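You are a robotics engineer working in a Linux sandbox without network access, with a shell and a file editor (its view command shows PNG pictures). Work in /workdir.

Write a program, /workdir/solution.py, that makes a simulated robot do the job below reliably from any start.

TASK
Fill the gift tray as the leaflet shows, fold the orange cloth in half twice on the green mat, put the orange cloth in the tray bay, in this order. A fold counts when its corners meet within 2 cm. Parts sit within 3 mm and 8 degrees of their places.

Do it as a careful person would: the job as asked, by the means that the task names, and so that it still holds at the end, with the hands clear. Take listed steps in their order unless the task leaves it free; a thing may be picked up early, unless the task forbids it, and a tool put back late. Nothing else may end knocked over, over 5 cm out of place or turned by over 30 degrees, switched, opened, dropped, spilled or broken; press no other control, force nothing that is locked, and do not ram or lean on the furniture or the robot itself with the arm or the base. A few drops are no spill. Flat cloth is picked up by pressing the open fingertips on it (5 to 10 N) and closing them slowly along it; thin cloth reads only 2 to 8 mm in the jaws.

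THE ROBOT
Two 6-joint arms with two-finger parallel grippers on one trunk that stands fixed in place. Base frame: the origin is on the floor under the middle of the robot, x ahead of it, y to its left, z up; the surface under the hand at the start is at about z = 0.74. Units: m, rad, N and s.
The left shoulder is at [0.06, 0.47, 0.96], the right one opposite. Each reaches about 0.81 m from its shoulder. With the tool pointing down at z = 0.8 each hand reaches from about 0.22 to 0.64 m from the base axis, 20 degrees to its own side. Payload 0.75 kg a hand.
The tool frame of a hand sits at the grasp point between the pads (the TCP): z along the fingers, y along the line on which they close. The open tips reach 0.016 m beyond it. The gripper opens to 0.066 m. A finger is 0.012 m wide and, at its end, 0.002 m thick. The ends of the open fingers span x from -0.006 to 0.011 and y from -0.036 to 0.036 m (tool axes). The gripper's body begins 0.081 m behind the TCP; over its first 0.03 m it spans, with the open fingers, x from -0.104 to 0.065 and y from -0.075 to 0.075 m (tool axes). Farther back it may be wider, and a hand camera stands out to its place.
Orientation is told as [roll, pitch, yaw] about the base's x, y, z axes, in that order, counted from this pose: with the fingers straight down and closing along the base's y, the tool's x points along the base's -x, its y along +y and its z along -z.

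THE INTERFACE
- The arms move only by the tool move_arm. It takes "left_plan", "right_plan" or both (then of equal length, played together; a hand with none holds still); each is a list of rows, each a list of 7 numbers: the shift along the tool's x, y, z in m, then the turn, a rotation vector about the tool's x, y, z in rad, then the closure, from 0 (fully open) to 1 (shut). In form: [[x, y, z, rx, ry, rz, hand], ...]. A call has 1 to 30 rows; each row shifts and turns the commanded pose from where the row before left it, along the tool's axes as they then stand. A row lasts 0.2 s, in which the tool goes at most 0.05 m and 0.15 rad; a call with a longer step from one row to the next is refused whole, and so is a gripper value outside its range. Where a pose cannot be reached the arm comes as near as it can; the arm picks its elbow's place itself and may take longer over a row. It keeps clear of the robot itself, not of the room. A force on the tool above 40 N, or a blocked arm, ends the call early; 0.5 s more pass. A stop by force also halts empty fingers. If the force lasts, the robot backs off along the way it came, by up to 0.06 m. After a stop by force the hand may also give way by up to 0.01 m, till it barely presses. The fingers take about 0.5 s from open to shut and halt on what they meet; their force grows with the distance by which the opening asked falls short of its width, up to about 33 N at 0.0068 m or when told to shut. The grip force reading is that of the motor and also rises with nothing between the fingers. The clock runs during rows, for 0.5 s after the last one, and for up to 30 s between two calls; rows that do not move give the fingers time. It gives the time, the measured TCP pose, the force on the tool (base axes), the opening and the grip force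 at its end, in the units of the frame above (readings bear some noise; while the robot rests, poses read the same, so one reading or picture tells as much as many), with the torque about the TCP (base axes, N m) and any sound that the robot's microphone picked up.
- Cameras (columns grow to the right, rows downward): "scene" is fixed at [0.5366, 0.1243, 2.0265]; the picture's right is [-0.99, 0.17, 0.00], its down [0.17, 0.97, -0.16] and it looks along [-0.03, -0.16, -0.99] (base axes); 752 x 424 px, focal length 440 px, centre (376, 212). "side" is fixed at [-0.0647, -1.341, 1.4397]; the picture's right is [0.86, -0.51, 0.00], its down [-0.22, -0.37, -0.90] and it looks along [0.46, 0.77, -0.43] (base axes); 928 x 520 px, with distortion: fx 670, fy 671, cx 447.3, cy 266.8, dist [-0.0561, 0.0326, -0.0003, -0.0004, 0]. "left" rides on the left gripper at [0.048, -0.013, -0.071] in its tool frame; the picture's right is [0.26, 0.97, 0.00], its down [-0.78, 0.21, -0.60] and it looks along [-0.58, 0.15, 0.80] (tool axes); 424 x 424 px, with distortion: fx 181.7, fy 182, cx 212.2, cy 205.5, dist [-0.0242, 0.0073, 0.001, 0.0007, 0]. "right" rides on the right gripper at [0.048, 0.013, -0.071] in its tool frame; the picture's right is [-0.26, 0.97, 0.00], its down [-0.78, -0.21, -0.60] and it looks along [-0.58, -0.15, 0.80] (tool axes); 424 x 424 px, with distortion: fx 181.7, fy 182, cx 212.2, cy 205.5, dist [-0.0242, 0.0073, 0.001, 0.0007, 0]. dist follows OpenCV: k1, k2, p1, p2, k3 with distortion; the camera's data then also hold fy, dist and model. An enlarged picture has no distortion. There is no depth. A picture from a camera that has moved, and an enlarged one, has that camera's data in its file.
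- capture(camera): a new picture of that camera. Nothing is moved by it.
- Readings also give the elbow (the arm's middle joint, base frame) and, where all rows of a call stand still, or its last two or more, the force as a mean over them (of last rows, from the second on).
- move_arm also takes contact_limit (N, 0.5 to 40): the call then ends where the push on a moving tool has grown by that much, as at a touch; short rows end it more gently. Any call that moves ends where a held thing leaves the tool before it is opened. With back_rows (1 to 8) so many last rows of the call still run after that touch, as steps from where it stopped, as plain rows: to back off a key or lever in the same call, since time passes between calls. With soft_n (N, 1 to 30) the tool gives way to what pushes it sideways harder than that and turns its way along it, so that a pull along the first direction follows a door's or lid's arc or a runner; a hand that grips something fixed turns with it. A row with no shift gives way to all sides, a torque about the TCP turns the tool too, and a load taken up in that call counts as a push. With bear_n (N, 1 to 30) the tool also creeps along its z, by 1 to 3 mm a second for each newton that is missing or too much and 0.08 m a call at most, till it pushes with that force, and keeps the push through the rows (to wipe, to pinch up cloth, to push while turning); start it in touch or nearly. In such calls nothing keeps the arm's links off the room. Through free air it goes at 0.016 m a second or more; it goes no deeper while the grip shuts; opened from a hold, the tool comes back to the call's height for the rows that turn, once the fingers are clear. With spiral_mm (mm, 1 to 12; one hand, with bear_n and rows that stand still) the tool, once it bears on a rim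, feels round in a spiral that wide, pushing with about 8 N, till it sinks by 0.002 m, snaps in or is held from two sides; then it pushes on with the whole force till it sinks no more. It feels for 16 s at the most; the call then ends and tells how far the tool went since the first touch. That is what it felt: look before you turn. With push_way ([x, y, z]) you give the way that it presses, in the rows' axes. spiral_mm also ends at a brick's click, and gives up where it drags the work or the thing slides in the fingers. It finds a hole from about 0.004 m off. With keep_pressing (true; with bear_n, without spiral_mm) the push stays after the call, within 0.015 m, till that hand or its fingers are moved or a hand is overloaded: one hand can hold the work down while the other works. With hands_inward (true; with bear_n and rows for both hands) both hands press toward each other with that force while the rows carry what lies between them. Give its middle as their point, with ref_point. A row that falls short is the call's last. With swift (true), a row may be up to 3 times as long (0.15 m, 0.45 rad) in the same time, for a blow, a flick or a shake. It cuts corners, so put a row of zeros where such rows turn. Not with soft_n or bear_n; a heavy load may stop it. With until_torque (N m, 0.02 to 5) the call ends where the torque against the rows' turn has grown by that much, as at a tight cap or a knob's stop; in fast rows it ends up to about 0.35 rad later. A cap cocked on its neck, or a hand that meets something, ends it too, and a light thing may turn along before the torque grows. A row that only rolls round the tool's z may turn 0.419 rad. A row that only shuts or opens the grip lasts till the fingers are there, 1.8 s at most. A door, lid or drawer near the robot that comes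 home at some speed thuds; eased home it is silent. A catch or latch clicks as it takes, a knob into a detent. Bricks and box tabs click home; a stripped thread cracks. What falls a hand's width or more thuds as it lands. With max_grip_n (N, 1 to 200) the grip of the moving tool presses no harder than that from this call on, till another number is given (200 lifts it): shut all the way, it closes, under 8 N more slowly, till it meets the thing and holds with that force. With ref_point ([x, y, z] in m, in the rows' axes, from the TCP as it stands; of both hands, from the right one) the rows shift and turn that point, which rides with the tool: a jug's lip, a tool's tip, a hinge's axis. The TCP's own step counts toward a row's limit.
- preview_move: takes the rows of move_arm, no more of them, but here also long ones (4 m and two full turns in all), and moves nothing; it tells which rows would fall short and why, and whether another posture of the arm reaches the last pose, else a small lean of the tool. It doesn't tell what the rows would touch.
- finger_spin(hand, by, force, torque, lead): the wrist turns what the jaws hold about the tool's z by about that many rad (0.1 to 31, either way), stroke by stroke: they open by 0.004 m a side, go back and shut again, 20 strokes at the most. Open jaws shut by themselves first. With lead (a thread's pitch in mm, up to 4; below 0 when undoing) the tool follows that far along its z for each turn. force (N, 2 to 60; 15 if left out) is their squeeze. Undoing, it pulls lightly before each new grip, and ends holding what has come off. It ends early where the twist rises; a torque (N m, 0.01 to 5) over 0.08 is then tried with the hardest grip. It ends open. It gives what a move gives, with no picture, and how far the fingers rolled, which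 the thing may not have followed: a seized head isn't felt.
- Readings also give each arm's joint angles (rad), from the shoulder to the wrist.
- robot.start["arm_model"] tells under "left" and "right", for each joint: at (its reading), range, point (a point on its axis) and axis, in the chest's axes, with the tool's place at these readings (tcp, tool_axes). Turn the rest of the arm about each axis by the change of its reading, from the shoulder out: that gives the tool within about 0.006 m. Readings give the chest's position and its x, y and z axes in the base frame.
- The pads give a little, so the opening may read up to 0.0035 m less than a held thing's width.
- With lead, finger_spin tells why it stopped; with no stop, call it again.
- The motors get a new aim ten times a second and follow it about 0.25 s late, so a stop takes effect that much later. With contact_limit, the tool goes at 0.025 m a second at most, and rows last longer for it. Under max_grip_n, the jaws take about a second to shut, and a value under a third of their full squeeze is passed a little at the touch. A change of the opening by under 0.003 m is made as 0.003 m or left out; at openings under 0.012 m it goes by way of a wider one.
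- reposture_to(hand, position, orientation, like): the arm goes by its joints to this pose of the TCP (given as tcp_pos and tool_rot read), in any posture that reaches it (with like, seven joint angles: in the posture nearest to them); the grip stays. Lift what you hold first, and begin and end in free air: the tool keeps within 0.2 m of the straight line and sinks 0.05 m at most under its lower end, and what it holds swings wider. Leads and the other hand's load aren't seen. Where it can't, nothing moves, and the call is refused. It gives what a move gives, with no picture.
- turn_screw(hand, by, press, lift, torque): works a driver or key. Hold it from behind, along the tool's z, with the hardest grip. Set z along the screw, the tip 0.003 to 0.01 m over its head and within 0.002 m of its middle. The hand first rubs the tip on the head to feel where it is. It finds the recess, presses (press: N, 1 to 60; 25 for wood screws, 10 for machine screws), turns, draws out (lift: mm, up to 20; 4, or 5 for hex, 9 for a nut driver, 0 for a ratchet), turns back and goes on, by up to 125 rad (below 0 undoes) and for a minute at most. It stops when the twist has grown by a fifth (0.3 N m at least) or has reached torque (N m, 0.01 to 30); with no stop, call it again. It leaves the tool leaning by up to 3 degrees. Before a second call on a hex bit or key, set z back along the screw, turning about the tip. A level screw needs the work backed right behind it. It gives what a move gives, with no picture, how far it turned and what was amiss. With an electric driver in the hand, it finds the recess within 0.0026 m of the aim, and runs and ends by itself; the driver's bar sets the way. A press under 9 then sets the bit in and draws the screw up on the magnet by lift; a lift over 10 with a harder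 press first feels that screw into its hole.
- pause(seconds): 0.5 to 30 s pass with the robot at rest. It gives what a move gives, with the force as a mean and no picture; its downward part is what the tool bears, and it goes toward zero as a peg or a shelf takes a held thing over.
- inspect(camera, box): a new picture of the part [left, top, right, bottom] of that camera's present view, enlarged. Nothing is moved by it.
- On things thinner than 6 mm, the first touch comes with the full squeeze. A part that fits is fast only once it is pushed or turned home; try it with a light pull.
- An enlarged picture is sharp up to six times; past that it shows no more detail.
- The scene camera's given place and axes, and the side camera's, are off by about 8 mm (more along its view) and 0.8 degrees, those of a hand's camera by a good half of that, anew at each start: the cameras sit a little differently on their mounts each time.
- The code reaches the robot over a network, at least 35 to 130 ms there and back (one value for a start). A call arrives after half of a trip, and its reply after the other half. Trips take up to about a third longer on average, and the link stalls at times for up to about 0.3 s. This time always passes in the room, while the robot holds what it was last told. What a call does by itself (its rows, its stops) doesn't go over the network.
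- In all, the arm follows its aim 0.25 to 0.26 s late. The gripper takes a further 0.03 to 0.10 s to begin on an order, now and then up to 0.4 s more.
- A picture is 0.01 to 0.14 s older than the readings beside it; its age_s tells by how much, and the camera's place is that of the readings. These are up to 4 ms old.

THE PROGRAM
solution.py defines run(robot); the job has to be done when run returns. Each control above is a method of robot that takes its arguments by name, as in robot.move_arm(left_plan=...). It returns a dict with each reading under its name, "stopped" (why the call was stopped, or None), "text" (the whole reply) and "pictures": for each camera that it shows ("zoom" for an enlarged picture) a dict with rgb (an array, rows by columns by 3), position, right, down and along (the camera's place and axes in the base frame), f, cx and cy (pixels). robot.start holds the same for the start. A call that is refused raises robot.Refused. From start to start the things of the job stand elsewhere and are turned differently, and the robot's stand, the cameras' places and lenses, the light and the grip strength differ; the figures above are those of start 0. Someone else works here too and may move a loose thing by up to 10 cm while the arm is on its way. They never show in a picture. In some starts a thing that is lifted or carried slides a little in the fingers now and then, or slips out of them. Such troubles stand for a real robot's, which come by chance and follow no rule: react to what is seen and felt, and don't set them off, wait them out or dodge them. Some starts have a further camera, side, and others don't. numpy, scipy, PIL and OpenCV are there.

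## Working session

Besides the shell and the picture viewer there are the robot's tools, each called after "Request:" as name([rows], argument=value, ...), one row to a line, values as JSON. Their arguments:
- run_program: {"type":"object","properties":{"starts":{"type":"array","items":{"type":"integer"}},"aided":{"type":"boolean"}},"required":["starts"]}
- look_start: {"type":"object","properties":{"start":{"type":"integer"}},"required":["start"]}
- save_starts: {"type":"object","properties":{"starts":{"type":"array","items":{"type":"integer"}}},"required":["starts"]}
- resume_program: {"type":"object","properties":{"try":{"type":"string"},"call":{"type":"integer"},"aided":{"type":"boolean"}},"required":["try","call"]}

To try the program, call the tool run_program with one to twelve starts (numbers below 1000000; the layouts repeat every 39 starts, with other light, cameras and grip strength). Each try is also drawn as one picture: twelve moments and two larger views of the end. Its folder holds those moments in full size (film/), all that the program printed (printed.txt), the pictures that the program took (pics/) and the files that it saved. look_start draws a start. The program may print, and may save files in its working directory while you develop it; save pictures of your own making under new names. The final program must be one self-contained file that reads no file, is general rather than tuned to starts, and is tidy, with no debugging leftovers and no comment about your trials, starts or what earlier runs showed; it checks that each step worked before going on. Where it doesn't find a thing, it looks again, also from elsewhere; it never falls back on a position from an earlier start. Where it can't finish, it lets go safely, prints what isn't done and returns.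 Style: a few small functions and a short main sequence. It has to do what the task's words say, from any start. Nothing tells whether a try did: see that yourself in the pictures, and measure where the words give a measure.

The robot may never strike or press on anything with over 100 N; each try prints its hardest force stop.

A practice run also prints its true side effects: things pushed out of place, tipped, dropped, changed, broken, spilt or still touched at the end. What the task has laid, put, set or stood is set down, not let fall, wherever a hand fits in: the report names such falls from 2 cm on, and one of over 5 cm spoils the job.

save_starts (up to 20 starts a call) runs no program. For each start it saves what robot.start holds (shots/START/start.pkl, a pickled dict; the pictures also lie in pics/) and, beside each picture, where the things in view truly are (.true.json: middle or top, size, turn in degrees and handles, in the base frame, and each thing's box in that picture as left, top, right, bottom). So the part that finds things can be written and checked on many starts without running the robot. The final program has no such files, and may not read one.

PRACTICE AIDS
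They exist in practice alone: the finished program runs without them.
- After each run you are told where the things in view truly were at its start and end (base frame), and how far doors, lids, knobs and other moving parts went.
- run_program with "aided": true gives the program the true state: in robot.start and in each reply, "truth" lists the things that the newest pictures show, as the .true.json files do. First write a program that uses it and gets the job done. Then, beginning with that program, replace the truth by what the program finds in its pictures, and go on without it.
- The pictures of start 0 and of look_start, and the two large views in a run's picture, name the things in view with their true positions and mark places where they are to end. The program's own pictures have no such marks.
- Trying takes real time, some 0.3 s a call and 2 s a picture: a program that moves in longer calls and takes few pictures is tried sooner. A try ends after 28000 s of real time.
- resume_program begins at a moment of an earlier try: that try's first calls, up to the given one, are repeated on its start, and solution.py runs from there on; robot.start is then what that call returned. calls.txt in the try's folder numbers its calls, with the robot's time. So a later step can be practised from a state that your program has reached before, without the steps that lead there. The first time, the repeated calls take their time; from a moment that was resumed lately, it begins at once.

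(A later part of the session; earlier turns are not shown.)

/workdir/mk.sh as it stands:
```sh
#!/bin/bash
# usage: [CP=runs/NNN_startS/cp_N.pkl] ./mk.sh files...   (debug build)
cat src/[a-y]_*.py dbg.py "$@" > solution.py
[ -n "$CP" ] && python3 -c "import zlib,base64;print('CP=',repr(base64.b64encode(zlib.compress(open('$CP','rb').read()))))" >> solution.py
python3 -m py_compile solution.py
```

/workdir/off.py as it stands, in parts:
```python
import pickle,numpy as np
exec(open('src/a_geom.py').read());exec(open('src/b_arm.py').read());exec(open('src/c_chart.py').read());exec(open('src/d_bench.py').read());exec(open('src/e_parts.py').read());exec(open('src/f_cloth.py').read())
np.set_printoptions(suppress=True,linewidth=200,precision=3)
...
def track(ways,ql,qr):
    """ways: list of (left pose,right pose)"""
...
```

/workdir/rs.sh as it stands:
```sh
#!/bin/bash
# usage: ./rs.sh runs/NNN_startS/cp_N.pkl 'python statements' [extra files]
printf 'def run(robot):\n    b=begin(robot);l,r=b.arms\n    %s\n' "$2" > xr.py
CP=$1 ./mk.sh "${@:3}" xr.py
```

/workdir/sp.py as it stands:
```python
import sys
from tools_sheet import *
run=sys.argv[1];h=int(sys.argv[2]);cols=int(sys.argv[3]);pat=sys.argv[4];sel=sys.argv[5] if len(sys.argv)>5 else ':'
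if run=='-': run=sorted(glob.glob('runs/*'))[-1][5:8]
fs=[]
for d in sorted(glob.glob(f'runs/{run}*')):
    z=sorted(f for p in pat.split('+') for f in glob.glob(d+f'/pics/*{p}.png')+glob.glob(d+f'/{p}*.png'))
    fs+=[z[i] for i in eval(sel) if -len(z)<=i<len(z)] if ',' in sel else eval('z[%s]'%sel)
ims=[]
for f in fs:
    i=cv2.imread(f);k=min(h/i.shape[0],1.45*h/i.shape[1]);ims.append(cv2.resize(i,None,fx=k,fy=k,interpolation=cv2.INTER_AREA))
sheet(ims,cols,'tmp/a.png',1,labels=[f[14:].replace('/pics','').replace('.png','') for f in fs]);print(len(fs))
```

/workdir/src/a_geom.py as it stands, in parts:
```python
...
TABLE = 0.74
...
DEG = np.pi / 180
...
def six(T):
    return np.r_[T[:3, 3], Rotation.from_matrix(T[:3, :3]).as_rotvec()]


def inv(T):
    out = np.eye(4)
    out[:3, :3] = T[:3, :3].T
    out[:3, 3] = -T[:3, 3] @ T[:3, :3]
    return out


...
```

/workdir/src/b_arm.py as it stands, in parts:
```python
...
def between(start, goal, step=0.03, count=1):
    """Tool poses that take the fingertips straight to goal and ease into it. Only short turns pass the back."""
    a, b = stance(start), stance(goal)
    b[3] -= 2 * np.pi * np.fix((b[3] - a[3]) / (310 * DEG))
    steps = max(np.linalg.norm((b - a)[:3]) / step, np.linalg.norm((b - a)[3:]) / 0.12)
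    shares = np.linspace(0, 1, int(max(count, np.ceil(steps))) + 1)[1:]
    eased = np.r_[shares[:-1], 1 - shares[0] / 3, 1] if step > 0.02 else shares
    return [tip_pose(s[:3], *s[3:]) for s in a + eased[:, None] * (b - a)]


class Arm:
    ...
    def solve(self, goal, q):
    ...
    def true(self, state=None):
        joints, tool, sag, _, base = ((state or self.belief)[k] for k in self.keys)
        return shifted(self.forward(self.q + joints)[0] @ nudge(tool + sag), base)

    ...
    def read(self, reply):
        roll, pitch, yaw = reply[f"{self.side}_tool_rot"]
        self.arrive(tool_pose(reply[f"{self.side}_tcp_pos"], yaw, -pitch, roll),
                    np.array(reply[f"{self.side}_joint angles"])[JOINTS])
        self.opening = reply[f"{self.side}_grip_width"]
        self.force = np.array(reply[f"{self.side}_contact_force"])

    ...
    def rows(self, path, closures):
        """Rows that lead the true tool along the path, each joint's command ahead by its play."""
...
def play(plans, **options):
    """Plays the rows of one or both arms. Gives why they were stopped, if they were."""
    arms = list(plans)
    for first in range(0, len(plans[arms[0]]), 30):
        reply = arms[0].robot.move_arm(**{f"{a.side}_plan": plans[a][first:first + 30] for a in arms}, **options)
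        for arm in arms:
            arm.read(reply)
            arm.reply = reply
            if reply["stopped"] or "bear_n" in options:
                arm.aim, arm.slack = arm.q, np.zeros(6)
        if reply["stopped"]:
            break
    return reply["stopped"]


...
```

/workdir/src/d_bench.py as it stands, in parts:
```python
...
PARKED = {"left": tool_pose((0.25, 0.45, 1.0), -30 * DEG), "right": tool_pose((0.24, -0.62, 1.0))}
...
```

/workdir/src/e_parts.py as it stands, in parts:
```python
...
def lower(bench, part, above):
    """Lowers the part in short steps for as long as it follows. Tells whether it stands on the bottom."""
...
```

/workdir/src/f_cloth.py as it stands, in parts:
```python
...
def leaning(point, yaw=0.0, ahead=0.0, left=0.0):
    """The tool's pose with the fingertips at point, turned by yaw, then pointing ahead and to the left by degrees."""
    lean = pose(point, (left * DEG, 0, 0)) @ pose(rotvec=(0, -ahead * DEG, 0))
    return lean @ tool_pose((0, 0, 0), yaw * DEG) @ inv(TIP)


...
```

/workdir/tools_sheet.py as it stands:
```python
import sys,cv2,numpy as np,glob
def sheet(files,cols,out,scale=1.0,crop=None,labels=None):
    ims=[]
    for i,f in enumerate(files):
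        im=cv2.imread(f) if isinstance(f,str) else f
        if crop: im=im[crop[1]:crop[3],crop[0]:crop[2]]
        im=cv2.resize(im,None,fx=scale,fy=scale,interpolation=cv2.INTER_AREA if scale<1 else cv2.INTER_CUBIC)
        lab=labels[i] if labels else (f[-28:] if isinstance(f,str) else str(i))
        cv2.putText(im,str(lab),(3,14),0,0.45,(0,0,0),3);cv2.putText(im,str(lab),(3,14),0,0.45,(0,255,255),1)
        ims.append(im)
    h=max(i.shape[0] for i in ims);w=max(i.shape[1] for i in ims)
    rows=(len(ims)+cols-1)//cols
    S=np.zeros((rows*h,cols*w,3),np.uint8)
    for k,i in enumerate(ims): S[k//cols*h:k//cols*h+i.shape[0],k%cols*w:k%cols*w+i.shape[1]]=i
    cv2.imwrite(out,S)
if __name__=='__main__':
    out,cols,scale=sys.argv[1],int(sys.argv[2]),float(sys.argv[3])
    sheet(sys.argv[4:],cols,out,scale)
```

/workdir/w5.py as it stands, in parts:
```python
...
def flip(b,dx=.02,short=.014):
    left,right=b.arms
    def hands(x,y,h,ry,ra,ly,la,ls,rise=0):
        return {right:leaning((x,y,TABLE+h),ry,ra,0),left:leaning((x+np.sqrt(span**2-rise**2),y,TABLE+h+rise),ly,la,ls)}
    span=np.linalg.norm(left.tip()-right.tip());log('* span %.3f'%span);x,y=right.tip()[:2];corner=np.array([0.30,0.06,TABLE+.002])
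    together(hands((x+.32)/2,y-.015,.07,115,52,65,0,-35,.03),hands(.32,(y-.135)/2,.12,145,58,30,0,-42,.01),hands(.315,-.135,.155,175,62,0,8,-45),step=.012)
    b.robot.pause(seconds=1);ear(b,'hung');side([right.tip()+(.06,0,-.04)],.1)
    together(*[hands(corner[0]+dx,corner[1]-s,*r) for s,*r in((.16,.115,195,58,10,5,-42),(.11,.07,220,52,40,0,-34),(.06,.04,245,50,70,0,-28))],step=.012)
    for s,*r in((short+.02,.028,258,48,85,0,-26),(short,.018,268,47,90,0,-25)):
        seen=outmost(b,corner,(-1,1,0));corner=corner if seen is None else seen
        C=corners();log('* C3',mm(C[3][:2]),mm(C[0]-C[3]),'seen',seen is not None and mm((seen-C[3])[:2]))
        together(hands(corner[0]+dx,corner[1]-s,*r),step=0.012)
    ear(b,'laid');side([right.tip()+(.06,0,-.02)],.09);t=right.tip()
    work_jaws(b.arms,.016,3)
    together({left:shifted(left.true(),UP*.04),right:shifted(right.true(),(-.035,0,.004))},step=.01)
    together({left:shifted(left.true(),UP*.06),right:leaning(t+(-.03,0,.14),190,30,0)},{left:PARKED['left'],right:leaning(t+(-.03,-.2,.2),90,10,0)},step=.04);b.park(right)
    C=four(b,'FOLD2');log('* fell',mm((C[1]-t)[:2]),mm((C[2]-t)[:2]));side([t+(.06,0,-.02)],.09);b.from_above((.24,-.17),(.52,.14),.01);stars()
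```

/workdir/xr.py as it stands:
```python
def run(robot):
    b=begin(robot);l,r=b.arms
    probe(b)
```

```bash
cd /workdir; cat src/a_geom.py; cat src/c_chart.py
```

```text
import cv2
import numpy as np
from scipy.ndimage import gaussian_filter, map_coordinates
from scipy.optimize import linear_sum_assignment
from scipy.spatial.transform import Rotation

TABLE = 0.74
UP = np.array([0.0, 0.0, 1.0])
MM = 0.001
DEG = np.pi / 180

# Half length, half width, wall, rim height and floor height of the tray.
TRAY_X, TRAY_Y, WALL, RIM, FLOOR = 0.153, 0.122, 0.006, 0.024, 0.005
CLOTH = 0.34
BAY_X, BLOCK_X, WELL_X, WELL_FLOOR = -0.031, 0.085, 0.116, 0.012
# The leaflet's row of wells from left to right: (y on the tray, radius).
WELLS = {"stand": (0.094, 0.0147), "blue jar": (0.053, 0.0197), "bell": (0.0023, 0.0227),
         "green jar": (-0.046, 0.0197), "candlestick": (-0.092, 0.0177)}

# For each part that goes into another: which one, and how high in it its foot rests.
SOCKETS = {"stick": ("stand", 0.022), "candle": ("candlestick", 0.0295)}

# Profiles of the turned parts as (radius, height) in mm.
JAR = [(16.2, 0), (18, 1.8), (18, 32), (16.5, 37.5), (12, 42), (2.6, 44.5), (4.3, 47), (1.7, 51)]
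PROFILES = {
    "stand": [(11.2, 0), (13, 2), (13, 30), (11.3, 34)],
    "blue jar": JAR,
    "green jar": JAR,
    "bell": [(20, 0), (21, 1), (21, 2.5), (19, 6.5), (17.3, 14), (14.5, 29), (12, 34), (5.6, 38.5),
             (6.7, 50), (6.7, 74), (4, 79)],
    "candlestick": [(15, 0), (16, 1), (16, 3.5), (5.6, 9), (5.6, 22), (13, 27), (13, 43), (14, 45), (14, 46)],
    "candle": [(9, 0), (10, 1), (10, 45.5), (1.5, 51)],
    "stick": [(5, 0), (6, 1), (6, 30), (3, 36)],
}


# ---------------------------------------------------------------- poses

def pose(position=(0, 0, 0), rotvec=(0, 0, 0)):
    T = np.eye(4)
    T[:3, :3] = cv2.Rodrigues(np.array(rotvec, float))[0]
    T[:3, 3] = position
    return T


def nudge(v):
    """The pose of a six-vector: a shift and a rotation vector."""
    return pose(v[:3], v[3:])


def six(T):
    return np.r_[T[:3, 3], Rotation.from_matrix(T[:3, :3]).as_rotvec()]


def inv(T):
    out = np.eye(4)
    out[:3, :3] = T[:3, :3].T
    out[:3, 3] = -T[:3, 3] @ T[:3, :3]
    return out


def carry(T, points):
    return np.asarray(points) @ T[:3, :3].T + T[:3, 3]


def unit(v):
    return v / np.maximum(np.linalg.norm(v, axis=-1, keepdims=True), 1e-12)


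def tool_pose(position, yaw=0.0, tilt=0.0, roll=0.0):
    """Fingers down, the camera's side facing away from yaw, the tips leaning toward yaw by tilt."""
    T = np.eye(4)
    T[:3, :3] = Rotation.from_euler("xyz", [roll, -tilt, yaw]).as_matrix() @ np.diag([-1.0, 1, -1])
    T[:3, 3] = position
    return T


TIP = pose((0.0035, 0, 0.017))


def tip_pose(position, yaw=0.0, tilt=0.0, roll=0.0):
    """The tool's pose with the middle between its fingertips at position."""
    return tool_pose(position, yaw, tilt, roll) @ inv(TIP)


def stance(T):
    """The fingertips' position, yaw, tilt and roll of a tool pose."""
    roll, pitch, yaw = Rotation.from_matrix(T[:3, :3] * (-1, 1, -1)).as_euler("xyz")
    return np.r_[(T @ TIP)[:3, 3], yaw, -pitch, roll]


def shifted(T, by):
    return pose(by) @ T


def circle(radius, z, n=48):
    a = np.linspace(0, 2 * np.pi, n + 1)
    return np.c_[radius * np.cos(a), radius * np.sin(a), np.full(n + 1, z)]


# ---------------------------------------------------------------- pictures

class View:
    """One picture with its lens; stated is the camera's pose as the robot tells it."""

    def __init__(self, picture):
        self.rgb = np.asarray(picture["rgb"])
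        self.size = np.array(self.rgb.shape[1::-1])
        self.focal = np.array([picture["f"], picture.get("fy", picture["f"])])
        self.centre = np.array([picture["cx"], picture["cy"]])
        self.dist = np.array(picture.get("dist", np.zeros(5)), float)
        self.stated = pose(picture["position"])
        axes = np.column_stack([picture[k] for k in ("right", "down", "along")])
        self.stated[:3, :3] = Rotation.from_matrix(axes).as_matrix()
        self.smooth = cv2.GaussianBlur(self.rgb.astype(np.float32), (0, 0), 0.7)

    def project(self, points):
        """Pixels of points in the camera's frame."""
        xy = np.clip(points[..., :2] / np.maximum(points[..., 2:], 1e-3), -3, 3)
        x, y = xy[..., 0], xy[..., 1]
        k1, k2, p1, p2, k3 = self.dist
        r = x * x + y * y
        bent = xy * (1 + r * (k1 + r * (k2 + r * k3)))[..., None]
        bent += np.stack([2 * p1 * x * y + p2 * (r + 2 * x * x), p1 * (r + 2 * y * y) + 2 * p2 * x * y], -1)
        return self.centre + self.focal * bent

    def shows(self, pixels, margin=2):
        return ((pixels > margin) & (pixels < self.size - margin)).all(-1)

    def colours(self, pixels):
        at = [pixels[..., 1] - 0.5, pixels[..., 0] - 0.5]
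        return np.stack([map_coordinates(self.smooth[..., c], at, order=1, mode="nearest") for c in range(3)], -1)

    def edge_profiles(self, pixels, normals, contrast, offsets):
        """Along each normal: how surely the wanted kind of edge is there (0 to 1), and how steep it is."""
        line = pixels[:, None] + offsets[None, :, None] * normals[:, None]
        inner, outer = self.colours(line - normals[:, None]), self.colours(line + normals[:, None])
        change = np.log(inner + 12) - np.log(outer + 12)
        light = change.mean(-1)
        any_hue = np.sqrt(((change - light[..., None]) ** 2).sum(-1) * 2 + 0.05 * light ** 2)
        strength = np.where(contrast.any(1)[:, None], (change * contrast[:, None]).sum(-1), any_hue)
        sure = np.clip((strength - 0.05) / 0.17, 0, 1) * self.shows(line)
        return sure, np.linalg.norm(inner - outer, axis=-1)


def is_black(rgb):
    return (rgb.max(-1) < 70) & (np.ptp(rgb, axis=-1) < 16)


# ---------------------------------------------------------------- models of what is seen

# How the log colour falls across an edge, from its left to its right as seen from outside the body.
ANY, WARM, PALE, DARK, HOLLOW = (0, 0, 0), (1, -1, 0), (-1, 1, 0), (-0.3, -0.3, -0.3), (-1.6, 0, 0)


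def chain(points, contrast):
    """Rows (start, end, contrast) for the edges along a line of points."""
    points = np.asarray(points, float)
    return np.c_[points[:-1], points[1:], np.tile(contrast, (len(points) - 1, 1))]


def ray_points(eye, points, axis, levels):
    """Where the rays from eye through the points cross the levels, and how far along that is."""
    way = points - eye
    t = (levels[None] - eye[axis]) / np.where(abs(way[:, axis]) < 1e-9, 1e-9, way[:, axis])[:, None]
    return eye + t[..., None] * way[:, None], t


class Part:
    """A turned part on the table, or riding on a carrier: the fingers, the tray or another part."""

    def __init__(self, name):
        self.name, self.keys, self.carrier, self.seat = name, [name], None, None
        self.radii, self.heights = np.array(PROFILES[name], float).T * MM
        self.radius, self.height = self.radii.max(), self.heights[-1]
        self.levels = np.unique(np.r_[self.heights, np.arange(0, self.height, 0.002)])

    def put(self, belief, carrier, seat, sigma):
        self.carrier, self.seat = carrier, seat
        self.keys = [self.name] + (carrier.keys if carrier else [])
        belief.reset(self.name, 0, sigma)

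    def pose(self, state):
        own = self.seat @ nudge(np.r_[state[self.name], 0])
        return self.carrier.pose(state) @ own if self.carrier else own

    def edges(self, eye):
        rows = [chain(circle(r, z), ANY) for r, z in zip(self.radii, self.heights)]
        heading, away = np.arctan2(eye[1], eye[0]), max(np.hypot(*eye[:2]), 1e-6)
        for i, slope in enumerate(np.diff(self.radii) / np.diff(self.heights)):
            grazing = (self.radii[i] + slope * (eye[2] - self.heights[i])) / away
            for a in (heading + np.arccos(grazing) * np.array([-1, 1]) if abs(grazing) < 1 else []):
                r, z = self.radii[i:i + 2], self.heights[i:i + 2]
                rows.append(chain(np.c_[r * np.cos(a), r * np.sin(a), z], ANY))
        rows = np.vstack(rows)
        return rows[~self.hides(eye, (rows[:, :3] + rows[:, 3:6]) / 2, -0.15 * MM, np.inf)]

    def hides(self, eye, points, margin=0.001, reach=1.0):
        at, t = ray_points(eye, points, 2, self.levels)
        inside = np.hypot(at[..., 0], at[..., 1]) < np.interp(self.levels, self.heights, self.radii) + margin
        return (inside & (t > 0) & (t < reach)).any(1)


class Tray:
    keys = ["tray"]

    def pose(self, state):
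        x, y, yaw = state["tray"]
        return pose((x, y, TABLE), UP * yaw)

    def edges(self, eye):
        rows = [chain(circle(r, RIM) + (WELL_X, y, 0), HOLLOW) for y, r in WELLS.values()]
        for out in np.array([(1.0, 0, 0), (0, 1, 0), (-1, 0, 0), (0, -1, 0)]):
            along = np.cross(UP, out)
            half, length = abs(out) @ (TRAY_X, TRAY_Y, 0), abs(along) @ (TRAY_X, TRAY_Y, 0)
            line = np.linspace(-1, 1, 31)[:, None] * along * (length - 0.012)
            outer, inner = line + out * half, line[::-1] + out * (half - WALL)
            outer[:, 2] = RIM if eye @ out < half else 0
            inner[:, 2] = np.where((eye @ out > half - WALL) | (inner[:, 0] > BLOCK_X), RIM, FLOOR)
            rows += [chain(outer, WARM), chain(inner, PALE)]
        rows = np.vstack(rows)
        low = (rows[:, 2] == FLOOR) | (rows[:, 5] == FLOOR)
        crossing = ray_points(eye, rows[:, :3], 2, np.array([RIM]))[0][:, 0]
        in_bay = (abs(crossing[:, :2] - (BAY_X, 0)) < TRAY_Y - WALL).all(1)
        return rows[~low | (in_bay & (rows[:, 2] == rows[:, 5]))]

    def hides(self, eye, points):
        at = ray_points(eye, points, 2, np.array([RIM]))[0][:, 0]
        return (points[:, 2] < RIM + MM) & (abs(at[:, :2]) < (TRAY_X + MM, TRAY_Y + MM)).all(1)


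class Oblong:
    """A flat rectangle on the table, with the numbers x, y, yaw and its two half sides."""
    CORNERS = np.array([(-1.0, 1, 0), (-1, -1, 0), (1, -1, 0), (1, 1, 0)])

    def __init__(self, name, contrast, height):
        self.keys, self.height = [name], height
        self.rows = np.vstack([chain(np.linspace(a, b, 40), contrast)
                               for a, b in zip(self.CORNERS, np.roll(self.CORNERS, -1, 0))])

    def pose(self, state):
        x, y, yaw, a, b = state[self.keys[0]]
        return pose((x, y, TABLE + self.height), UP * yaw) @ np.diag([a, b, 1, 1])

    def edges(self, eye):
        return self.rows


class Sheet:
    """The cloth's outline: a ring of points, with the numbers x, y, yaw and how far each point is off its place."""

    def __init__(self, belief, place, ring, sigma, play):
        self.name, self.ring = f"cloth of {len(ring)}", np.array(ring, float)
        belief.reset(self.name, np.r_[place, np.zeros(self.ring.size)], np.r_[sigma, np.full(self.ring.size, play)])
        self.hems = [Hem(self, i) for i in range(len(ring))]

    def points(self, state):
        x, y, yaw, *off = state[self.name]
        flat = self.ring + np.reshape(off, (-1, 2))
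        return carry(pose((x, y, TABLE), UP * yaw), np.c_[flat, np.zeros(len(flat))])


class Hem:
    """The cloth's edge from one point of its outline to the next."""
    ROWS = chain(np.linspace((0.04, 0, 0.002), (0.96, 0, 0.002), 16), WARM)

    def __init__(self, sheet, index):
        self.sheet, self.index, self.keys = sheet, index, [sheet.name]

    def pose(self, state):
        start, end = np.roll(self.sheet.points(state), -self.index, 0)[:2]
        T = pose(start)
        T[:3, 0] = end - start
        return T

    def edges(self, eye):
        return self.ROWS


def in_fingers(points, opening, margin):
    """Which points of the tool's frame lie within margin of a finger."""
    x, y, z = points[..., 0], abs(points[..., 1]) - opening / 2, points[..., 2]
    levels = [-0.081, -0.045, -0.028, -0.015, 0.0175]
    return ((z < 0.0175 + margin) & (z > -0.081)
            & (x > np.interp(z, levels, [-0.026, -0.023, -0.017, -0.0125, -0.0015]) - margin)
            & (x < np.interp(z, levels, [0.026, 0.025, 0.019, 0.015, 0.0085]) + margin)
            & (y > np.interp(z, levels, [0.002, 0.005, 0.004, 0.003, 0.0]) - margin)
            & (y < np.interp(z, levels, [0.042, 0.042, 0.031, 0.015, 0.002]) + margin))


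class Fingers:
    """The two fingers as the hand's own camera sees them."""
    keys = []
    OUTLINE = np.array([(15.1, 14.6, -15), (8.4, 0.65, 17.7), (-1.4, 0.1, 16.4), (-21.2, 5.5, -40)]) * MM

    def __init__(self, hand):
        self.hand = hand

    def pose(self, state):
        return self.hand.true(state)

    def edges(self, eye):
        line = self.OUTLINE + (0, self.hand.opening / 2, 0)
        return np.vstack([chain(line, DARK), chain(line[::-1] * (1, -1, 1), DARK)])

    def hides(self, eye, points):
        at, t = ray_points(eye, points, 2, np.arange(-0.064, 0.0185, 0.0015))
        lean = in_fingers(at, self.hand.opening, 0.0012) & (t > 0) & (t < 1)
        return lean.any(1) | (points[:, 2] < eye[2] + 0.01)


# ---------------------------------------------------------------- fitting models to pictures

class Belief(dict):
    """Named groups of numbers with their joint covariance, updated picture by picture."""

    def __init__(self):
        super().__init__()
        self.slots, self.cov = {}, np.zeros((0, 0))

    def reset(self, name, mean, sigma):
        if name not in self.slots:
            self.slots[name] = len(self.cov) + np.arange(len(sigma))
            self.cov = np.pad(self.cov, (0, len(sigma)))
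        slot = self.slots[name]
        self[name] = np.zeros(len(slot)) + mean
        self.cov[slot] = self.cov[:, slot] = 0
        self.cov[slot, slot] = np.square(sigma)

    def loosen(self, name, sigma):
        self.cov[self.slots[name], self.slots[name]] += np.square(sigma)

    def fade(self, name, kept, sigma):
        """Lets numbers drift back toward zero, with sigma as their spread when all is forgotten."""
        slot = self.slots[name]
        self[name] = self[name] * kept
        self.cov[slot] *= kept
        self.cov[:, slot] *= kept
        self.loosen(name, sigma * np.sqrt(1 - kept ** 2))

    def sigma(self, name):
        return np.sqrt(np.diag(self.cov)[self.slots[name]])

    def modes(self, names):
        """Columns by which all numbers move for independent unit errors in the named ones."""
        rows = np.concatenate([self.slots[n] for n in dict.fromkeys(names)])
        root = np.linalg.cholesky(self.cov[np.ix_(rows, rows)] + 1e-14 * np.eye(len(rows)))
        return np.linalg.solve(root, self.cov[rows]).T

    def shifted(self, change):
        return {name: self[name] + change[slot] for name, slot in self.slots.items()}


class Outline:
    """Points along the visible edges of some bodies, and how their pixels move with the modes."""

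    def __init__(self, view, camera, bodies, covers, belief, modes, e):
        def placed(e):
            state = belief.shifted(modes @ e)
            to_camera = inv(camera.pose(state))
            return [to_camera @ b.pose(state) for b in bodies]

        state = belief.shifted(modes @ e)
        here = placed(e)
        others = np.array([placed(e + 1e-3 * step) for step in np.eye(len(e))])
        blocks = [(b, inv(b.pose(state)) @ camera.pose(state)) for b in covers]
        columns = []
        for i, (body, T) in enumerate(zip(bodies, here)):
            points, tangents, contrast = self.sample(view, body.edges(inv(T)[:3, 3]), T)
            seen = view.shows(view.project(carry(T, points)), 4)
            for cover, to_cover in blocks:
                if cover is not body:
                    seen[seen] = ~cover.hides(to_cover[:3, 3], carry(to_cover @ T, points[seen]))
            points, tangents, contrast = points[seen], tangents[seen], contrast[seen]
            pixels = view.project(carry(T, points))
            along = unit(view.project(carry(T, points + 1e-5 * tangents)) - pixels)
            moved = view.project(np.einsum("kij,nj->nki", others[:, i, :3], np.c_[points, np.ones(len(points))]))
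            columns.append((pixels, along[:, ::-1] * (-1, 1), contrast, (moved - pixels[:, None]) / 1e-3,
                            np.full(len(points), i)))
        self.pixels, self.normals, self.contrast, motion, self.owner = map(np.concatenate, zip(*columns))
        self.slopes = np.einsum("nki,ni->nk", motion, self.normals)
        self.counts = np.bincount(self.owner, minlength=len(bodies))

    @staticmethod
    def sample(view, rows, T):
        ends = carry(T, rows[:, :6].reshape(-1, 2, 3))
        pixels = view.project(ends)
        useful = (ends[..., 2] > 0.01).all(1) & view.shows(pixels, -view.size.min() / 2).any(1)
        rows, lengths = rows[useful], np.linalg.norm(pixels[useful, 1] - pixels[useful, 0], axis=1)
        total = np.r_[0, np.cumsum(lengths)]
        at = np.interp(np.arange(1, total[-1], max(2.5, total[-1] / 400)), total, np.arange(len(total)))
        rows, way = rows[at.astype(int)], rows[at.astype(int), 3:6] - rows[at.astype(int), :3]
        return rows[:, :3] + (at % 1)[:, None] * way, unit(way), rows[:, 6:]


def coarse_match(view, outline, e, spread, rng):
    """The best of many random tries round e, drawn ever closer. Gives it and the spread left."""
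    reach = int(np.clip(3.5 * np.sqrt((outline.slopes ** 2).sum(1).max()) * spread, 5, 70))
    sure, _ = view.edge_profiles(outline.pixels, outline.normals, outline.contrast, np.arange(-reach, reach + 1.0))
    weights = 1 / np.sqrt(outline.counts[outline.owner] + 30)
    sure = np.pad(sure * weights[:, None], ((0, 0), (1, 1)))
    best, root = np.zeros(len(e)), np.eye(len(e)) * spread
    for _ in range(6):
        tries = best + rng.standard_normal((1200, len(e))) @ root
        blur = max(0.3 * np.sqrt(((outline.slopes @ root.T) ** 2).sum(1).mean()), 0.7)
        soft = gaussian_filter(sure, (0, blur), mode="constant") * np.sqrt(1 + (blur / 1.2) ** 2)
        columns = np.clip(np.rint(tries @ outline.slopes.T).astype(int) + reach + 1, 0, 2 * reach + 2)
        score = 3 * np.minimum(soft, weights[:, None])[np.arange(len(sure)), columns].sum(1)
        elite = tries[np.argsort(score - 0.5 * ((e + tries) ** 2).sum(1))[-60:]]
        best = elite.mean(0)
        root = np.linalg.cholesky(np.cov(elite.T) + 0.15 * root.T @ root).T
    return e + best


def fine_match(view, outline, e, reach):
    """One robust step toward the nearest edges. Gives e, its information, and which points lie on edges."""
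    offsets = np.arange(-reach - 0.5, reach + 0.6, 0.5)
    sure, steep = view.edge_profiles(outline.pixels, outline.normals, outline.contrast, offsets)
    peak = np.zeros(steep.shape, bool)
    peak[:, 1:-1] = (steep[:, 1:-1] >= steep[:, :-2]) & (steep[:, 1:-1] > steep[:, 2:])
    merit = peak * sure * steep ** 0.5 * np.exp(-0.5 * (offsets / reach) ** 2)
    rows, k = np.arange(len(merit)), merit.argmax(1).clip(1, len(offsets) - 2)
    a, b, c = steep[rows, k - 1], steep[rows, k], steep[rows, k + 1]
    found = offsets[k] + 0.25 * np.clip((a - c) / np.minimum(a - 2 * b + c, -1e-6), -1, 1)
    trust = (merit[rows, k] > 0) * sure[rows, k] / (0.6 ** 2 * (1 + outline.counts[outline.owner] / 25))
    step = np.zeros(len(e))
    for scale in np.geomspace(reach, max(0.6, reach / 4), 5):
        weighted = outline.slopes.T * trust / (1 + ((found - outline.slopes @ step) / scale) ** 2)
        information = np.eye(len(e)) + weighted @ outline.slopes
        step = np.linalg.solve(information, weighted @ found - e)
    return e + step, information, (trust > 0) & (sure[rows, k] > 0.3) & (abs(found - outline.slopes @ step) < 1.5)


class Fit:
    """Matches bodies to a view. support tells the share of each outline that lies on edges; keep() adopts it."""

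    def __init__(self, belief, view, camera, bodies, covers=(), search=1.0):
        self.belief, self.modes = belief, belief.modes(camera.keys + [k for b in bodies for k in b.keys])
        self.e, self.information = np.zeros(self.modes.shape[1]), np.eye(self.modes.shape[1])
        self.support, self.counts = dict.fromkeys(bodies, 0.0), dict.fromkeys(bodies, 0)
        rng = np.random.default_rng(0)
        for spread, reach in ((1.2 * search, 0), (0.4 * search, 0), (0, 5), (0, 3), (0, 2)):
            self.outline = outline = Outline(view, camera, bodies, covers, belief, self.modes, self.e)
            if len(outline.pixels) < 8:
                return
            if reach:
                self.e, self.information, self.on_edge = fine_match(view, outline, self.e, reach)
            elif np.sqrt((outline.slopes ** 2).sum(1).mean()) * spread > 1.5:
                self.e = coarse_match(view, outline, self.e, spread, rng)
        hits = np.bincount(outline.owner, self.on_edge, len(bodies))
        counts = np.bincount(outline.owner, self.on_edge | ~is_black(view.colours(outline.pixels)), len(bodies))
        self.support, self.counts = dict(zip(bodies, hits / np.maximum(counts, 1))), dict(zip(bodies, counts))

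    def state(self):
        return self.belief.shifted(self.modes @ self.e)

    def keep(self):
        self.belief.update(self.state())
        self.belief.cov -= self.modes @ (np.eye(len(self.e)) - np.linalg.inv(self.information)) @ self.modes.T


# ---------------------------------------------------------------- finding things by their colours

TINTS = {"stand": (0.68, 0.12), "blue jar": (0.0, 1.0), "bell": (0.63, -0.68), "green jar": (-0.4, -0.3),
         "candlestick": (0.72, -0.68), "candle": (0.5, 0.27), "stick": (0.68, -0.1)}


class Chart:
    """A view laid out flat on a level: rows run along x, columns along y."""

    def __init__(self, view, camera, low, high, step, level=TABLE):
        x, y = np.meshgrid(np.arange(low[0], high[0], step), np.arange(low[1], high[1], step), indexing="ij")
        self.step, self.eye, self.points = step, camera[:3, 3], np.dstack([x, y, np.full(x.shape, level)])
        pixels = view.project(carry(inv(camera), self.points))
        self.seen = view.shows(pixels)
        self.rgb = view.colours(pixels) * self.seen[..., None]

    def largest(self, mask, narrowest, gaps=0.0):
        """The points of the mask's largest patch, with small gaps closed and narrow strips left out."""
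        mask = mask.astype(np.uint8)
        for kind, width in ((cv2.MORPH_CLOSE, gaps), (cv2.MORPH_OPEN, narrowest)):
            mask = cv2.morphologyEx(mask, kind, np.ones((int(width / self.step) | 1,) * 2))
        count, labels, stats, _ = cv2.connectedComponentsWithStats(mask)
        return self.points[labels == 1 + stats[1:, 4].argmax()] if count > 1 else np.zeros((0, 3))

    def tints(self):
        """The logs of red to green and of blue to green, counted from those of the mat."""
        logs = np.log(self.rgb + 8)
        tints = logs[..., ::2] - logs[..., 1:2]
        return (tints - np.median(tints[is_green(self.rgb)], 0)) * self.seen[..., None]

    def likeness(self, part, tile=40):
        """For each point, how much the picture looks as if the part stood there (up to 1)."""
        tints, reach = self.tints(), int(0.07 / self.step)
        own = np.exp(-((tints - TINTS[part.name]) ** 2).sum(-1) / 0.25)
        own *= np.clip(np.linalg.norm(tints, axis=-1) / 0.15 - 0.7, 0, 1)
        out, own = np.zeros(own.shape), np.pad(own, reach).astype(np.float32)
        grid = np.moveaxis(np.mgrid[-reach:reach + 1, -reach:reach + 1], 0, -1) * self.step
        for i, j in np.ndindex(*np.ceil(np.array(out.shape) / tile).astype(int)):
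            rows, columns = slice(i * tile, (i + 1) * tile), slice(j * tile, (j + 1) * tile)
            window = own[i * tile:(i + 1) * tile + 2 * reach, j * tile:(j + 1) * tile + 2 * reach]
            if window[reach // 2:-reach // 2, reach // 2:-reach // 2].max() > 0.5:
                away = self.points[rows, columns].mean((0, 1)) - self.eye
                gap = np.full(grid.shape[:2], 1.0)
                for z in part.levels[::2]:
                    grown = away[2] / (away[2] + z)
                    radius = np.interp(z, part.heights, part.radii) * grown
                    gap = np.minimum(gap, np.hypot(*np.moveaxis(grid - away[:2] * (grown - 1), -1, 0)) - radius)
                inside, ring = gap < 0, (gap > MM) & (gap < 4.5 * MM)
                shape = (inside / inside.sum() - ring / ring.sum()).astype(np.float32)
                out[rows, columns] = cv2.matchTemplate(window, shape, cv2.TM_CCORR)
        return out


def is_green(rgb):
    return (rgb[..., 1] > 1.25 * rgb[..., 0] + 3) & (rgb[..., 1] > 1.05 * rgb[..., 2])


def is_crimson(rgb):
    return (rgb[..., 0] > 1.7 * rgb[..., 1] + 8) & (rgb[..., 2] > 0.75 * rgb[..., 1])


def is_vivid(rgb):
    return rgb[..., 0] > 2 * rgb[..., 1:].min(-1) + 8


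def is_warm(rgb):
    return (rgb[..., 0] > 0.97 * rgb[..., 1]) & (rgb[..., 0] > 1.25 * rgb[..., 2] + 28)


def rectangle_round(points):
    """x, y, yaw and half sides of the smallest rectangle round the points, with the yaw nearest to 0."""
    centre, sides, degrees = cv2.minAreaRect((points[:, :2] / MM).astype(np.float32))
    quarters = round(degrees / 90)
    return np.r_[np.array(centre) * MM, (degrees - 90 * quarters) * DEG, np.roll(sides, quarters) * MM / 2]


def spot_parts(chart, parts, taken):
    """Where the parts stand in a chart: the clearest spots, shared out so that all fit best."""
    points = chart.points.reshape(-1, 3)
    maps = np.array([chart.likeness(part).ravel() for part in parts])
    for point in taken:
        maps[:, np.linalg.norm((points - point)[:, :2], axis=1) < 0.024] = 0
    scores, places = [], []
    for _ in range(len(parts) + 3):
        away = np.linalg.norm(points - points[maps.max(0).argmax()], axis=1)
        scores.append(maps[:, away < 0.012].max(1))
        places.append(points[away < 0.012][maps[:, away < 0.012].argmax(1)])
        maps[:, away < 0.022] = 0
    spots, owners = linear_sum_assignment(np.square(scores), maximize=True)
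    return {parts[j]: places[i][j] for i, j in zip(spots, owners) if scores[i][j] > 0.45}
```

```bash
cd /workdir; cat > w6.py <<'E'
def pv(arm,poses):
    T=arm.true();rows=[]
    for G in poses:
        rows.append([*map(float,six(inv(T)@G)),1.0]);T=G
    return ROBOT.preview_move(**{arm.side+'_plan':rows})
def probe(b):
    r=b.right;pre=[leaning((.32,-.07,TABLE+.12),145,50,0),leaning((.33,-.135,TABLE+.17),175,50,0)]
    o=pv(r,pre+[leaning((.32,-.10,TABLE+.115),195,58,0)]);print({k:v for k,v in o.items() if k!='pictures'})
    for y,h in((-.135,.155),(-.10,.115),(-.05,.07),(0,.04),(.04,.02)):
      for yaw in(175,195,215,235,255,270):
        if yaw<195 and h<.1 or yaw<230 and h<.05 or yaw>240 and h>.1: continue
        s=''
        for pitch in(30,40,48,56,64):
            t=pv(r,pre+[leaning((.32,y,TABLE+h),yaw,pitch,0)])['text'];s+=' %d:%s'%(pitch,'B' if 'body' in t else 'x' if 'row 3' in t.lower() else '.')
        print(y,h,yaw,s)
E
./rs.sh runs/102_start1/cp_218.pkl 'probe(b)' w1.py w5.py w6.py
```

```text
(no output)
```

Request:
resume_program(try="102_start1", call=218, aided=true)

```text
start 1: the program ran to its end; ended at 337 s after 96 calls; force stops 0; side effects: gift cloth is still touched; picture: runs/104_start1/film.png
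truly, at the start (base frame, m): incense stand middle [0.493, -0.096, 0.757], turned 58.0 degrees; blue powder jar middle [0.398, -0.11, 0.765], turned -89.0 degrees; brass bell middle [0.353, -0.034, 0.779], turned 152.0 degrees; green powder jar middle [0.579, -0.018, 0.765], turned -121.0 degrees; brass candlestick middle [0.477, -0.012, 0.763], turned -71.0 degrees; white candle middle [0.261, -0.127, 0.765], turned -165.0 degrees; stubby incense stick middle [0.26, -0.024, 0.758], turned -95.0 degrees; orange cloth middle [0.484, 0.206, 0.742], its own corners [[0.321, 0.377, 0.74], [0.307, 0.048, 0.74], [0.647, 0.033, 0.74], [0.661, 0.363, 0.74]], 100% lying open; green mat top [0.547, 0.02, 0.74], turned -90.0 degrees; tray bay top [0.365, -0.285, 0.745], turned -90.0 degrees; red-lined gift tray middle [0.396, -0.285, 0.752], turned -90.0 degrees
truly, at the end (base frame, m): incense stand middle [0.511, -0.191, 0.769], turned 57.0 degrees; blue powder jar middle [0.511, -0.232, 0.777], turned -80.0 degrees; brass bell middle [0.513, -0.283, 0.791], turned 151.0 degrees; green powder jar middle [0.511, -0.331, 0.777], turned 148.0 degrees; brass candlestick middle [0.512, -0.377, 0.775], turned -56.0 degrees; white candle middle [0.513, -0.377, 0.807], turned -166.0 degrees; stubby incense stick middle [0.512, -0.191, 0.792], turned -96.0 degrees; orange cloth middle [0.378, 0.13, 0.755], its own corners [[0.289, 0.288, 0.74], [0.342, -0.036, 0.763], [0.334, -0.046, 0.767], [0.285, 0.281, 0.74]], 41% lying open; green mat top [0.547, 0.02, 0.74], turned -90.0 degrees; tray bay top [0.365, -0.285, 0.745], turned -90.0 degrees; red-lined gift tray middle [0.396, -0.285, 0.752], turned -90.0 degrees; leaflet middle [0.781, -0.178, 0.873], turned -89.0 degrees
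, 'yaw': 57.0, 'tilt': 0, 'foot_top_z': [0.752, 0.786]}, {'name': 'blue powder jar', 'centre': [0.511, -0.232, 0.777], 'size': [0.036, 0.036, 0.051], 'yaw': -80.0, 'tilt': 0, 'foot_top_z': [0.752, 0.803]}, {'name': 'brass bell', 'centre': [0.513, -0.283, 0.791], 'size': [0.042, 0.042, 0.079], 'yaw': 151.0, 'tilt': 0, 'foot_top_z': [0.752, 0.831]}, {'name': 'green powder jar', 'centre': [0.511, -0.331, 0.777], 'size': [0.036, 0.036, 0.051], 'yaw': 148.0, 'tilt': 0, 'foot_top_z': [0.752, 0.803]}, {'name': 'brass candlestick', 'centre': [0.512, -0.377, 0.775], 'size': [0.032, 0.032, 0.046], 'yaw': -56.0, 'tilt': 0, 'foot_top_z': [0.752, 0.798]}, {'name': 'white candle', 'centre': [0.513, -0.377, 0.807], 'size': [0.02, 0.02, 0.051], 'yaw': -166.0, 'tilt': 0, 'foot_top_z': [0.782, 0.833]}, {'name': 'stubby incense stick', 'centre': [0.512, -0.191, 0.792], 'size': [0.012, 0.012, 0.036], 'yaw': -96.0, 'tilt': 0, 'foot_top_z': [0.774, 0.81]}, {'name': 'orange cloth', 'centre': [0.378, 0.131, 0.756], 'corners': [[0.425, -0.003, 0.819], [0.447, 0.298, 0.742], [0.288, 0.288, 0.74], [0.334, -0.045, 0.768]], 'top_z': 0.834, 'own_corners': [[0.288, 0.288, 0.74], [0.343, -0.035, 0.765], [0.334, -0.045, 0.768], [0.284, 0.282, 0.74]], 'lies_open': 0.41}, {'name': 'green mat', 'top': [0.547, 0.02, 0.74], 'size': [1.08, 0.68], 'yaw': -90.0}, {'name': 'tray bay', 'top': [0.365, -0.285, 0.745], 'size': [0.232, 0.232], 'yaw': -90.0}, {'name': 'red-lined gift tray', 'centre': [0.396, -0.285, 0.752], 'size': [0.244, 0.306, 0.024], 'yaw': -90.0, 'tilt': 0, 'foot_top_z': [0.74, 0.764]}, {'name': 'leaflet', 'centre': [0.781, -0.178, 0.873], 'size': [0.42, 0.193, 0.265], 'yaw': -89.0, 'tilt': 0, 'foot_top_z': [0.74, 1.005]}]}
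-0.135 0.155 175  30:. 40:. 48:. 56:. 64:.
-0.135 0.155 195  30:. 40:. 48:. 56:. 64:.
-0.135 0.155 215  30:. 40:. 48:. 56:. 64:.
-0.135 0.155 235  30:. 40:. 48:. 56:. 64:.
-0.1 0.115 175  30:. 40:. 48:. 56:. 64:B
-0.1 0.115 195  30:. 40:. 48:. 56:. 64:B
-0.1 0.115 215  30:. 40:. 48:. 56:. 64:B
-0.1 0.115 235  30:. 40:. 48:. 56:. 64:.
-0.05 0.07 195  30:. 40:. 48:B 56:B 64:B
-0.05 0.07 215  30:. 40:. 48:B 56:B 64:B
-0.05 0.07 235  30:. 40:. 48:. 56:B 64:B
-0.05 0.07 255  30:. 40:. 48:. 56:. 64:B
-0.05 0.07 270  30:. 40:. 48:. 56:. 64:.
0 0.04 235  30:. 40:B 48:B 56:B 64:B
0 0.04 255  30:. 40:. 48:. 56:B 64:B
0 0.04 270  30:. 40:. 48:. 56:. 64:B
0.04 0.02 235  30:. 40:B 48:B 56:B 64:B
0.04 0.02 255  30:. 40:. 48:B 56:B 64:B
0.04 0.02 270  30:. 40:. 48:. 56:B 64:B
```

```bash
cd /workdir; python3 - <<'E'
s=open('src/b_arm.py').read()
s=s.replace('''        for arm in arms:
            arm.read(reply)
            arm.reply = reply
            if reply["stopped"] or "bear_n" in options:
                arm.aim, arm.slack = arm.q, np.zeros(6)
        if reply["stopped"]:
            break
    return reply["stopped"]
''','''        cut_short = bool(reply["stopped"]) or "out of reach" in reply["text"]
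        for arm in arms:
            arm.read(reply)
            if cut_short or "bear_n" in options:
                arm.aim, arm.slack = arm.q, np.zeros(6)
        if cut_short:
            return False
    return True
''').replace('Gives why they were stopped, if they were.','Tells whether all of them ran.')
open('src/b_arm.py','w').write(s)
s=open('w5.py').read()
s=s.replace('hands(.32,(y-.135)/2,.12,145,58,30,0,-42,.01),hands(.315,-.135,.155,175,62,0,8,-45)','hands(.32,(y-.135)/2,.12,150,52,30,0,-42,.01),hands(.32,-.135,.155,185,54,0,8,-45)')
s=s.replace('((.16,.115,195,58,10,5,-42),(.11,.07,220,52,40,0,-34),(.06,.04,245,50,70,0,-28))','((.16,.115,215,50,10,5,-42),(.11,.07,248,46,40,0,-34),(.06,.04,270,45,70,0,-28))')
s=s.replace('((short+.02,.028,258,48,85,0,-26),(short,.018,268,47,90,0,-25))','((short+.02,.028,275,45,85,0,-26),(short,.018,277,45,90,0,-25))')
s=s.replace("leaning(t+(-.03,0,.14),190,30,0)","leaning(t+(-.01,0,.14),250,20,0)},{left:PARKED['left'],right:leaning(t+(0,-.1,.2),170,10,0)")
open('w5.py','w').write(s)
E
grep -n "play(\|together(\|\.go(\|\.follow(" src/*.py | grep "if \|= " | head; grep -n "together({left:shifted" w5.py
cat > tmp/o.py <<'E'
exec(open('off.py').read())
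span=.135
def hands(x,y,h,ry,ra,ly,la,ls,rise=0):
    return leaning((x+np.sqrt(span**2-rise**2),y,TABLE+h+rise),ly,la,ls),leaning((x,y,TABLE+h),ry,ra,0)
W=[hands(.32,-.02,.016,90,50,90,0,-20,.07),hands(.32,-.035,.07,115,52,65,0,-35,.03),hands(.32,-.08,.12,150,52,30,0,-42,.01),hands(.32,-.135,.155,185,54,0,8,-45)]+[hands(.32,.06-s,*r) for s,*r in ((.16,.115,215,50,10,5,-42),(.11,.07,248,46,40,0,-34),(.06,.04,270,45,70,0,-28),(.034,.028,275,45,85,0,-26),(.014,.018,277,45,90,0,-25))]
ql=np.array([-.8,.5,1.2,0,1.2,-2.]);ql=L.solve(W[0][0],ql);qr=Rr.solve(W[0][1],np.array([1.5,.5,1.5,0,1.2,.5]))
track(W,ql,qr)
E
python3 tmp/o.py; ./rs.sh runs/102_start1/cp_218.pkl 'flip(b)' w1.py w5.py
```

```text
src/b_arm.py:136:        return play({self: self.rows(path, self.closure if closure is None else closure)}, **options)
src/b_arm.py:168:    return play({arm: arm.rows(path[1:], arm.closure if closure is None else closure) for arm, path in paths.items()})
38:    together({left:shifted(left.true(),UP*.04),right:shifted(right.true(),(-.035,0,.004))},step=.01)
39:    together({left:shifted(left.true(),UP*.06),right:leaning(t+(-.01,0,.14),250,20,0)},{left:PARKED['left'],right:leaning(t+(0,-.1,.2),170,10,0)},{left:PARKED['left'],right:leaning(t+(-.03,-.2,.2),90,10,0)},step=.04);b.park(right)
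gap 78 low 129 20 stretch 0.562 0.468 q5 60 54 [ 15.  61. 132.] [-67.  55.  36.]
gap 75 low 114 65 stretch 0.558 0.464 q5 49 54 [33. 49. 92.] [-67.  57.   9.]
gap 81 low 138 91 stretch 0.571 0.440 q5 50 54 [37. 51. 58.] [-68.  56. -27.]
gap 0 low 163 119 stretch 0.590 0.622 q5 46 14 [27. 47. 42.] [175. 126.  20.]
gap 79 low 127 92 stretch 0.588 0.381 q5 44 16 [33. 44. 43.] [175.  48. -50.]
gap 72 low 89 73 stretch 0.571 0.429 q5 45 46 [31. 50. 69.] [175.  47. -83.]
gap 73 low 71 50 stretch 0.558 0.479 q5 47 45 [28. 47. 96.] [ 175.   46. -107.]
gap 72 low 65 37 stretch 0.534 0.505 q5 45 46 [ 28.  46. 109.] [ 175.   46. -113.]
gap 76 low 57 26 stretch 0.520 0.526 q5 43 46 [ 28.  44. 112.] [ 175.   47. -116.]
```

```bash
cd /workdir; python3 - <<'E'
s=open('src/b_arm.py').read()
s=s.replace('''    b[3] -= 2 * np.pi * np.fix((b[3] - a[3]) / (310 * DEG))
''','''    if np.linalg.norm(six(inv(start) @ goal)[3:]) < 80 * DEG:
        b[3] = np.unwrap([a[3], b[3]])[1]
''')
open('src/b_arm.py','w').write(s)
s=open('w5.py').read()
s=s.replace("leaning(t+(-.01,0,.14),250,20,0)},{left:PARKED['left'],right:leaning(t+(0,-.1,.2),170,10,0)}","leaning(t+(-.01,0,.14),230,20,0)},{left:PARKED['left'],right:leaning(t+(0,-.1,.2),160,10,0)}")
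open('w5.py','w').write(s)
E
python3 tmp/o.py; ./rs.sh runs/102_start1/cp_218.pkl 'flip(b)' w1.py w5.py
```

```text
gap 78 low 129 20 stretch 0.562 0.468 q5 60 54 [ 15.  61. 132.] [-67.  55.  36.]
gap 75 low 114 65 stretch 0.558 0.464 q5 49 54 [33. 49. 92.] [-67.  57.   9.]
gap 81 low 138 91 stretch 0.571 0.440 q5 50 54 [37. 51. 58.] [-68.  56. -27.]
gap 79 low 163 119 stretch 0.590 0.398 q5 46 54 [27. 47. 42.] [-71.  56. -60.]
gap 79 low 127 92 stretch 0.588 0.381 q5 44 52 [33. 44. 43.] [-68.  53. -91.]
gap 72 low 89 73 stretch 0.571 0.429 q5 45 51 [31. 50. 69.] [ -63.   52. -128.]
gap 73 low 71 50 stretch 0.558 0.479 q5 47 51 [28. 47. 96.] [ -58.   54. -155.]
gap 72 low 65 37 stretch 0.534 0.505 q5 45 54 [ 28.  46. 109.] [ -56.   56. -162.]
gap 76 low 57 26 stretch 0.520 0.526 q5 43 57 [ 28.  44. 112.] [ -55.   58. -167.]
```

Request:
resume_program(try="102_start1", call=218, aided=true)

```text
start 1: the program ran to its end; ended at 361 s after 22 calls; force stops 0; side effects: none; picture: runs/105_start1/film.png
truly, at the start (base frame, m): incense stand middle [0.493, -0.096, 0.757], turned 58.0 degrees; blue powder jar middle [0.398, -0.11, 0.765], turned -89.0 degrees; brass bell middle [0.353, -0.034, 0.779], turned 152.0 degrees; green powder jar middle [0.579, -0.018, 0.765], turned -121.0 degrees; brass candlestick middle [0.477, -0.012, 0.763], turned -71.0 degrees; white candle middle [0.261, -0.127, 0.765], turned -165.0 degrees; stubby incense stick middle [0.26, -0.024, 0.758], turned -95.0 degrees; orange cloth middle [0.484, 0.206, 0.742], its own corners [[0.321, 0.377, 0.74], [0.307, 0.048, 0.74], [0.647, 0.033, 0.74], [0.661, 0.363, 0.74]], 100% lying open; green mat top [0.547, 0.02, 0.74], turned -90.0 degrees; tray bay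 top [0.365, -0.285, 0.745], turned -90.0 degrees; red-lined gift tray middle [0.396, -0.285, 0.752], turned -90.0 degrees
truly, at the end (base frame, m): incense stand middle [0.511, -0.191, 0.769], turned 57.0 degrees; blue powder jar middle [0.511, -0.232, 0.777], turned -80.0 degrees; brass bell middle [0.513, -0.283, 0.791], turned 151.0 degrees; green powder jar middle [0.511, -0.331, 0.777], turned 148.0 degrees; brass candlestick middle [0.512, -0.377, 0.775], turned -56.0 degrees; white candle middle [0.513, -0.377, 0.807], turned -166.0 degrees; stubby incense stick middle [0.512, -0.191, 0.792], turned -96.0 degrees; orange cloth middle [0.399, 0.032, 0.752], its own corners [[0.336, 0.102, 0.741], [0.327, 0.082, 0.744], [0.332, 0.101, 0.747], [0.326, 0.092, 0.74]], 20% lying open; green mat top [0.547, 0.02, 0.74], turned -90.0 degrees; tray bay top [0.365, -0.285, 0.745], turned -90.0 degrees; gold parcel middle [0.337, -0.675, 0.757], turned -85.0 degrees; wick packet middle [0.447, -0.675, 0.755], turned -93.0 degrees; teal box lid flap middle [0.412, -0.783, 0.741], turned to 0.0 degrees (shut 90.0, open 0.0); teal box left lid wing middle [0.276, -0.896, 0.741], turned to 0.0 degrees (shut 90.0, open 0.0); teal box lid middle [0.412, -0.899, 0.741], turned to 0.0 degrees (shut 90.0, open 0.0)
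truly, parts that move: teal box lid flap turns from 90 (shut) to 0 (open) degrees: 0 at the start, 0 to 0 on the way, 0 at the end; teal box left lid wing turns from 90 (shut) to 0 (open) degrees: 0 at the start, 0 to 0 on the way, 0 at the end; teal box lid turns from 90 (shut) to 0 (open) degrees: 0 at the start, 0 to 0 on the way, 0 at the end
218 * span 0.106
221 * hung tip (321,-134,157) C1 (-16,1,11) C2 (-15,1,20) C3 (324,90) C0 (3,4,0) 0.0017
226 * C3 (325,90) (5,5,1) seen False
229 * C3 (325,90) (6,7,1) seen (9,-1)
229 WRIST right 57 0.562 [  75.   62.   55.  -51.   61. -175.]
231 * laid tip (356,74,18) C1 (-18,1,7) C2 (-23,13,12) C3 (325,92) C0 (10,10,1) 0.0017
233 WRIST right 61 0.559 [  79.   59.   60.  -52.   62. -172.]
238 * FOLD2 C3 (326,92,0) (10,10,1) (1,-10,4) (6,9,7) max 22 open 0.2 w [0.0157, 0.0157]
238 * fell (-29,8) (-24,27)
```

```bash
cd /workdir; python3 sp.py - 330 4 right+zoom
```

```text
7
```

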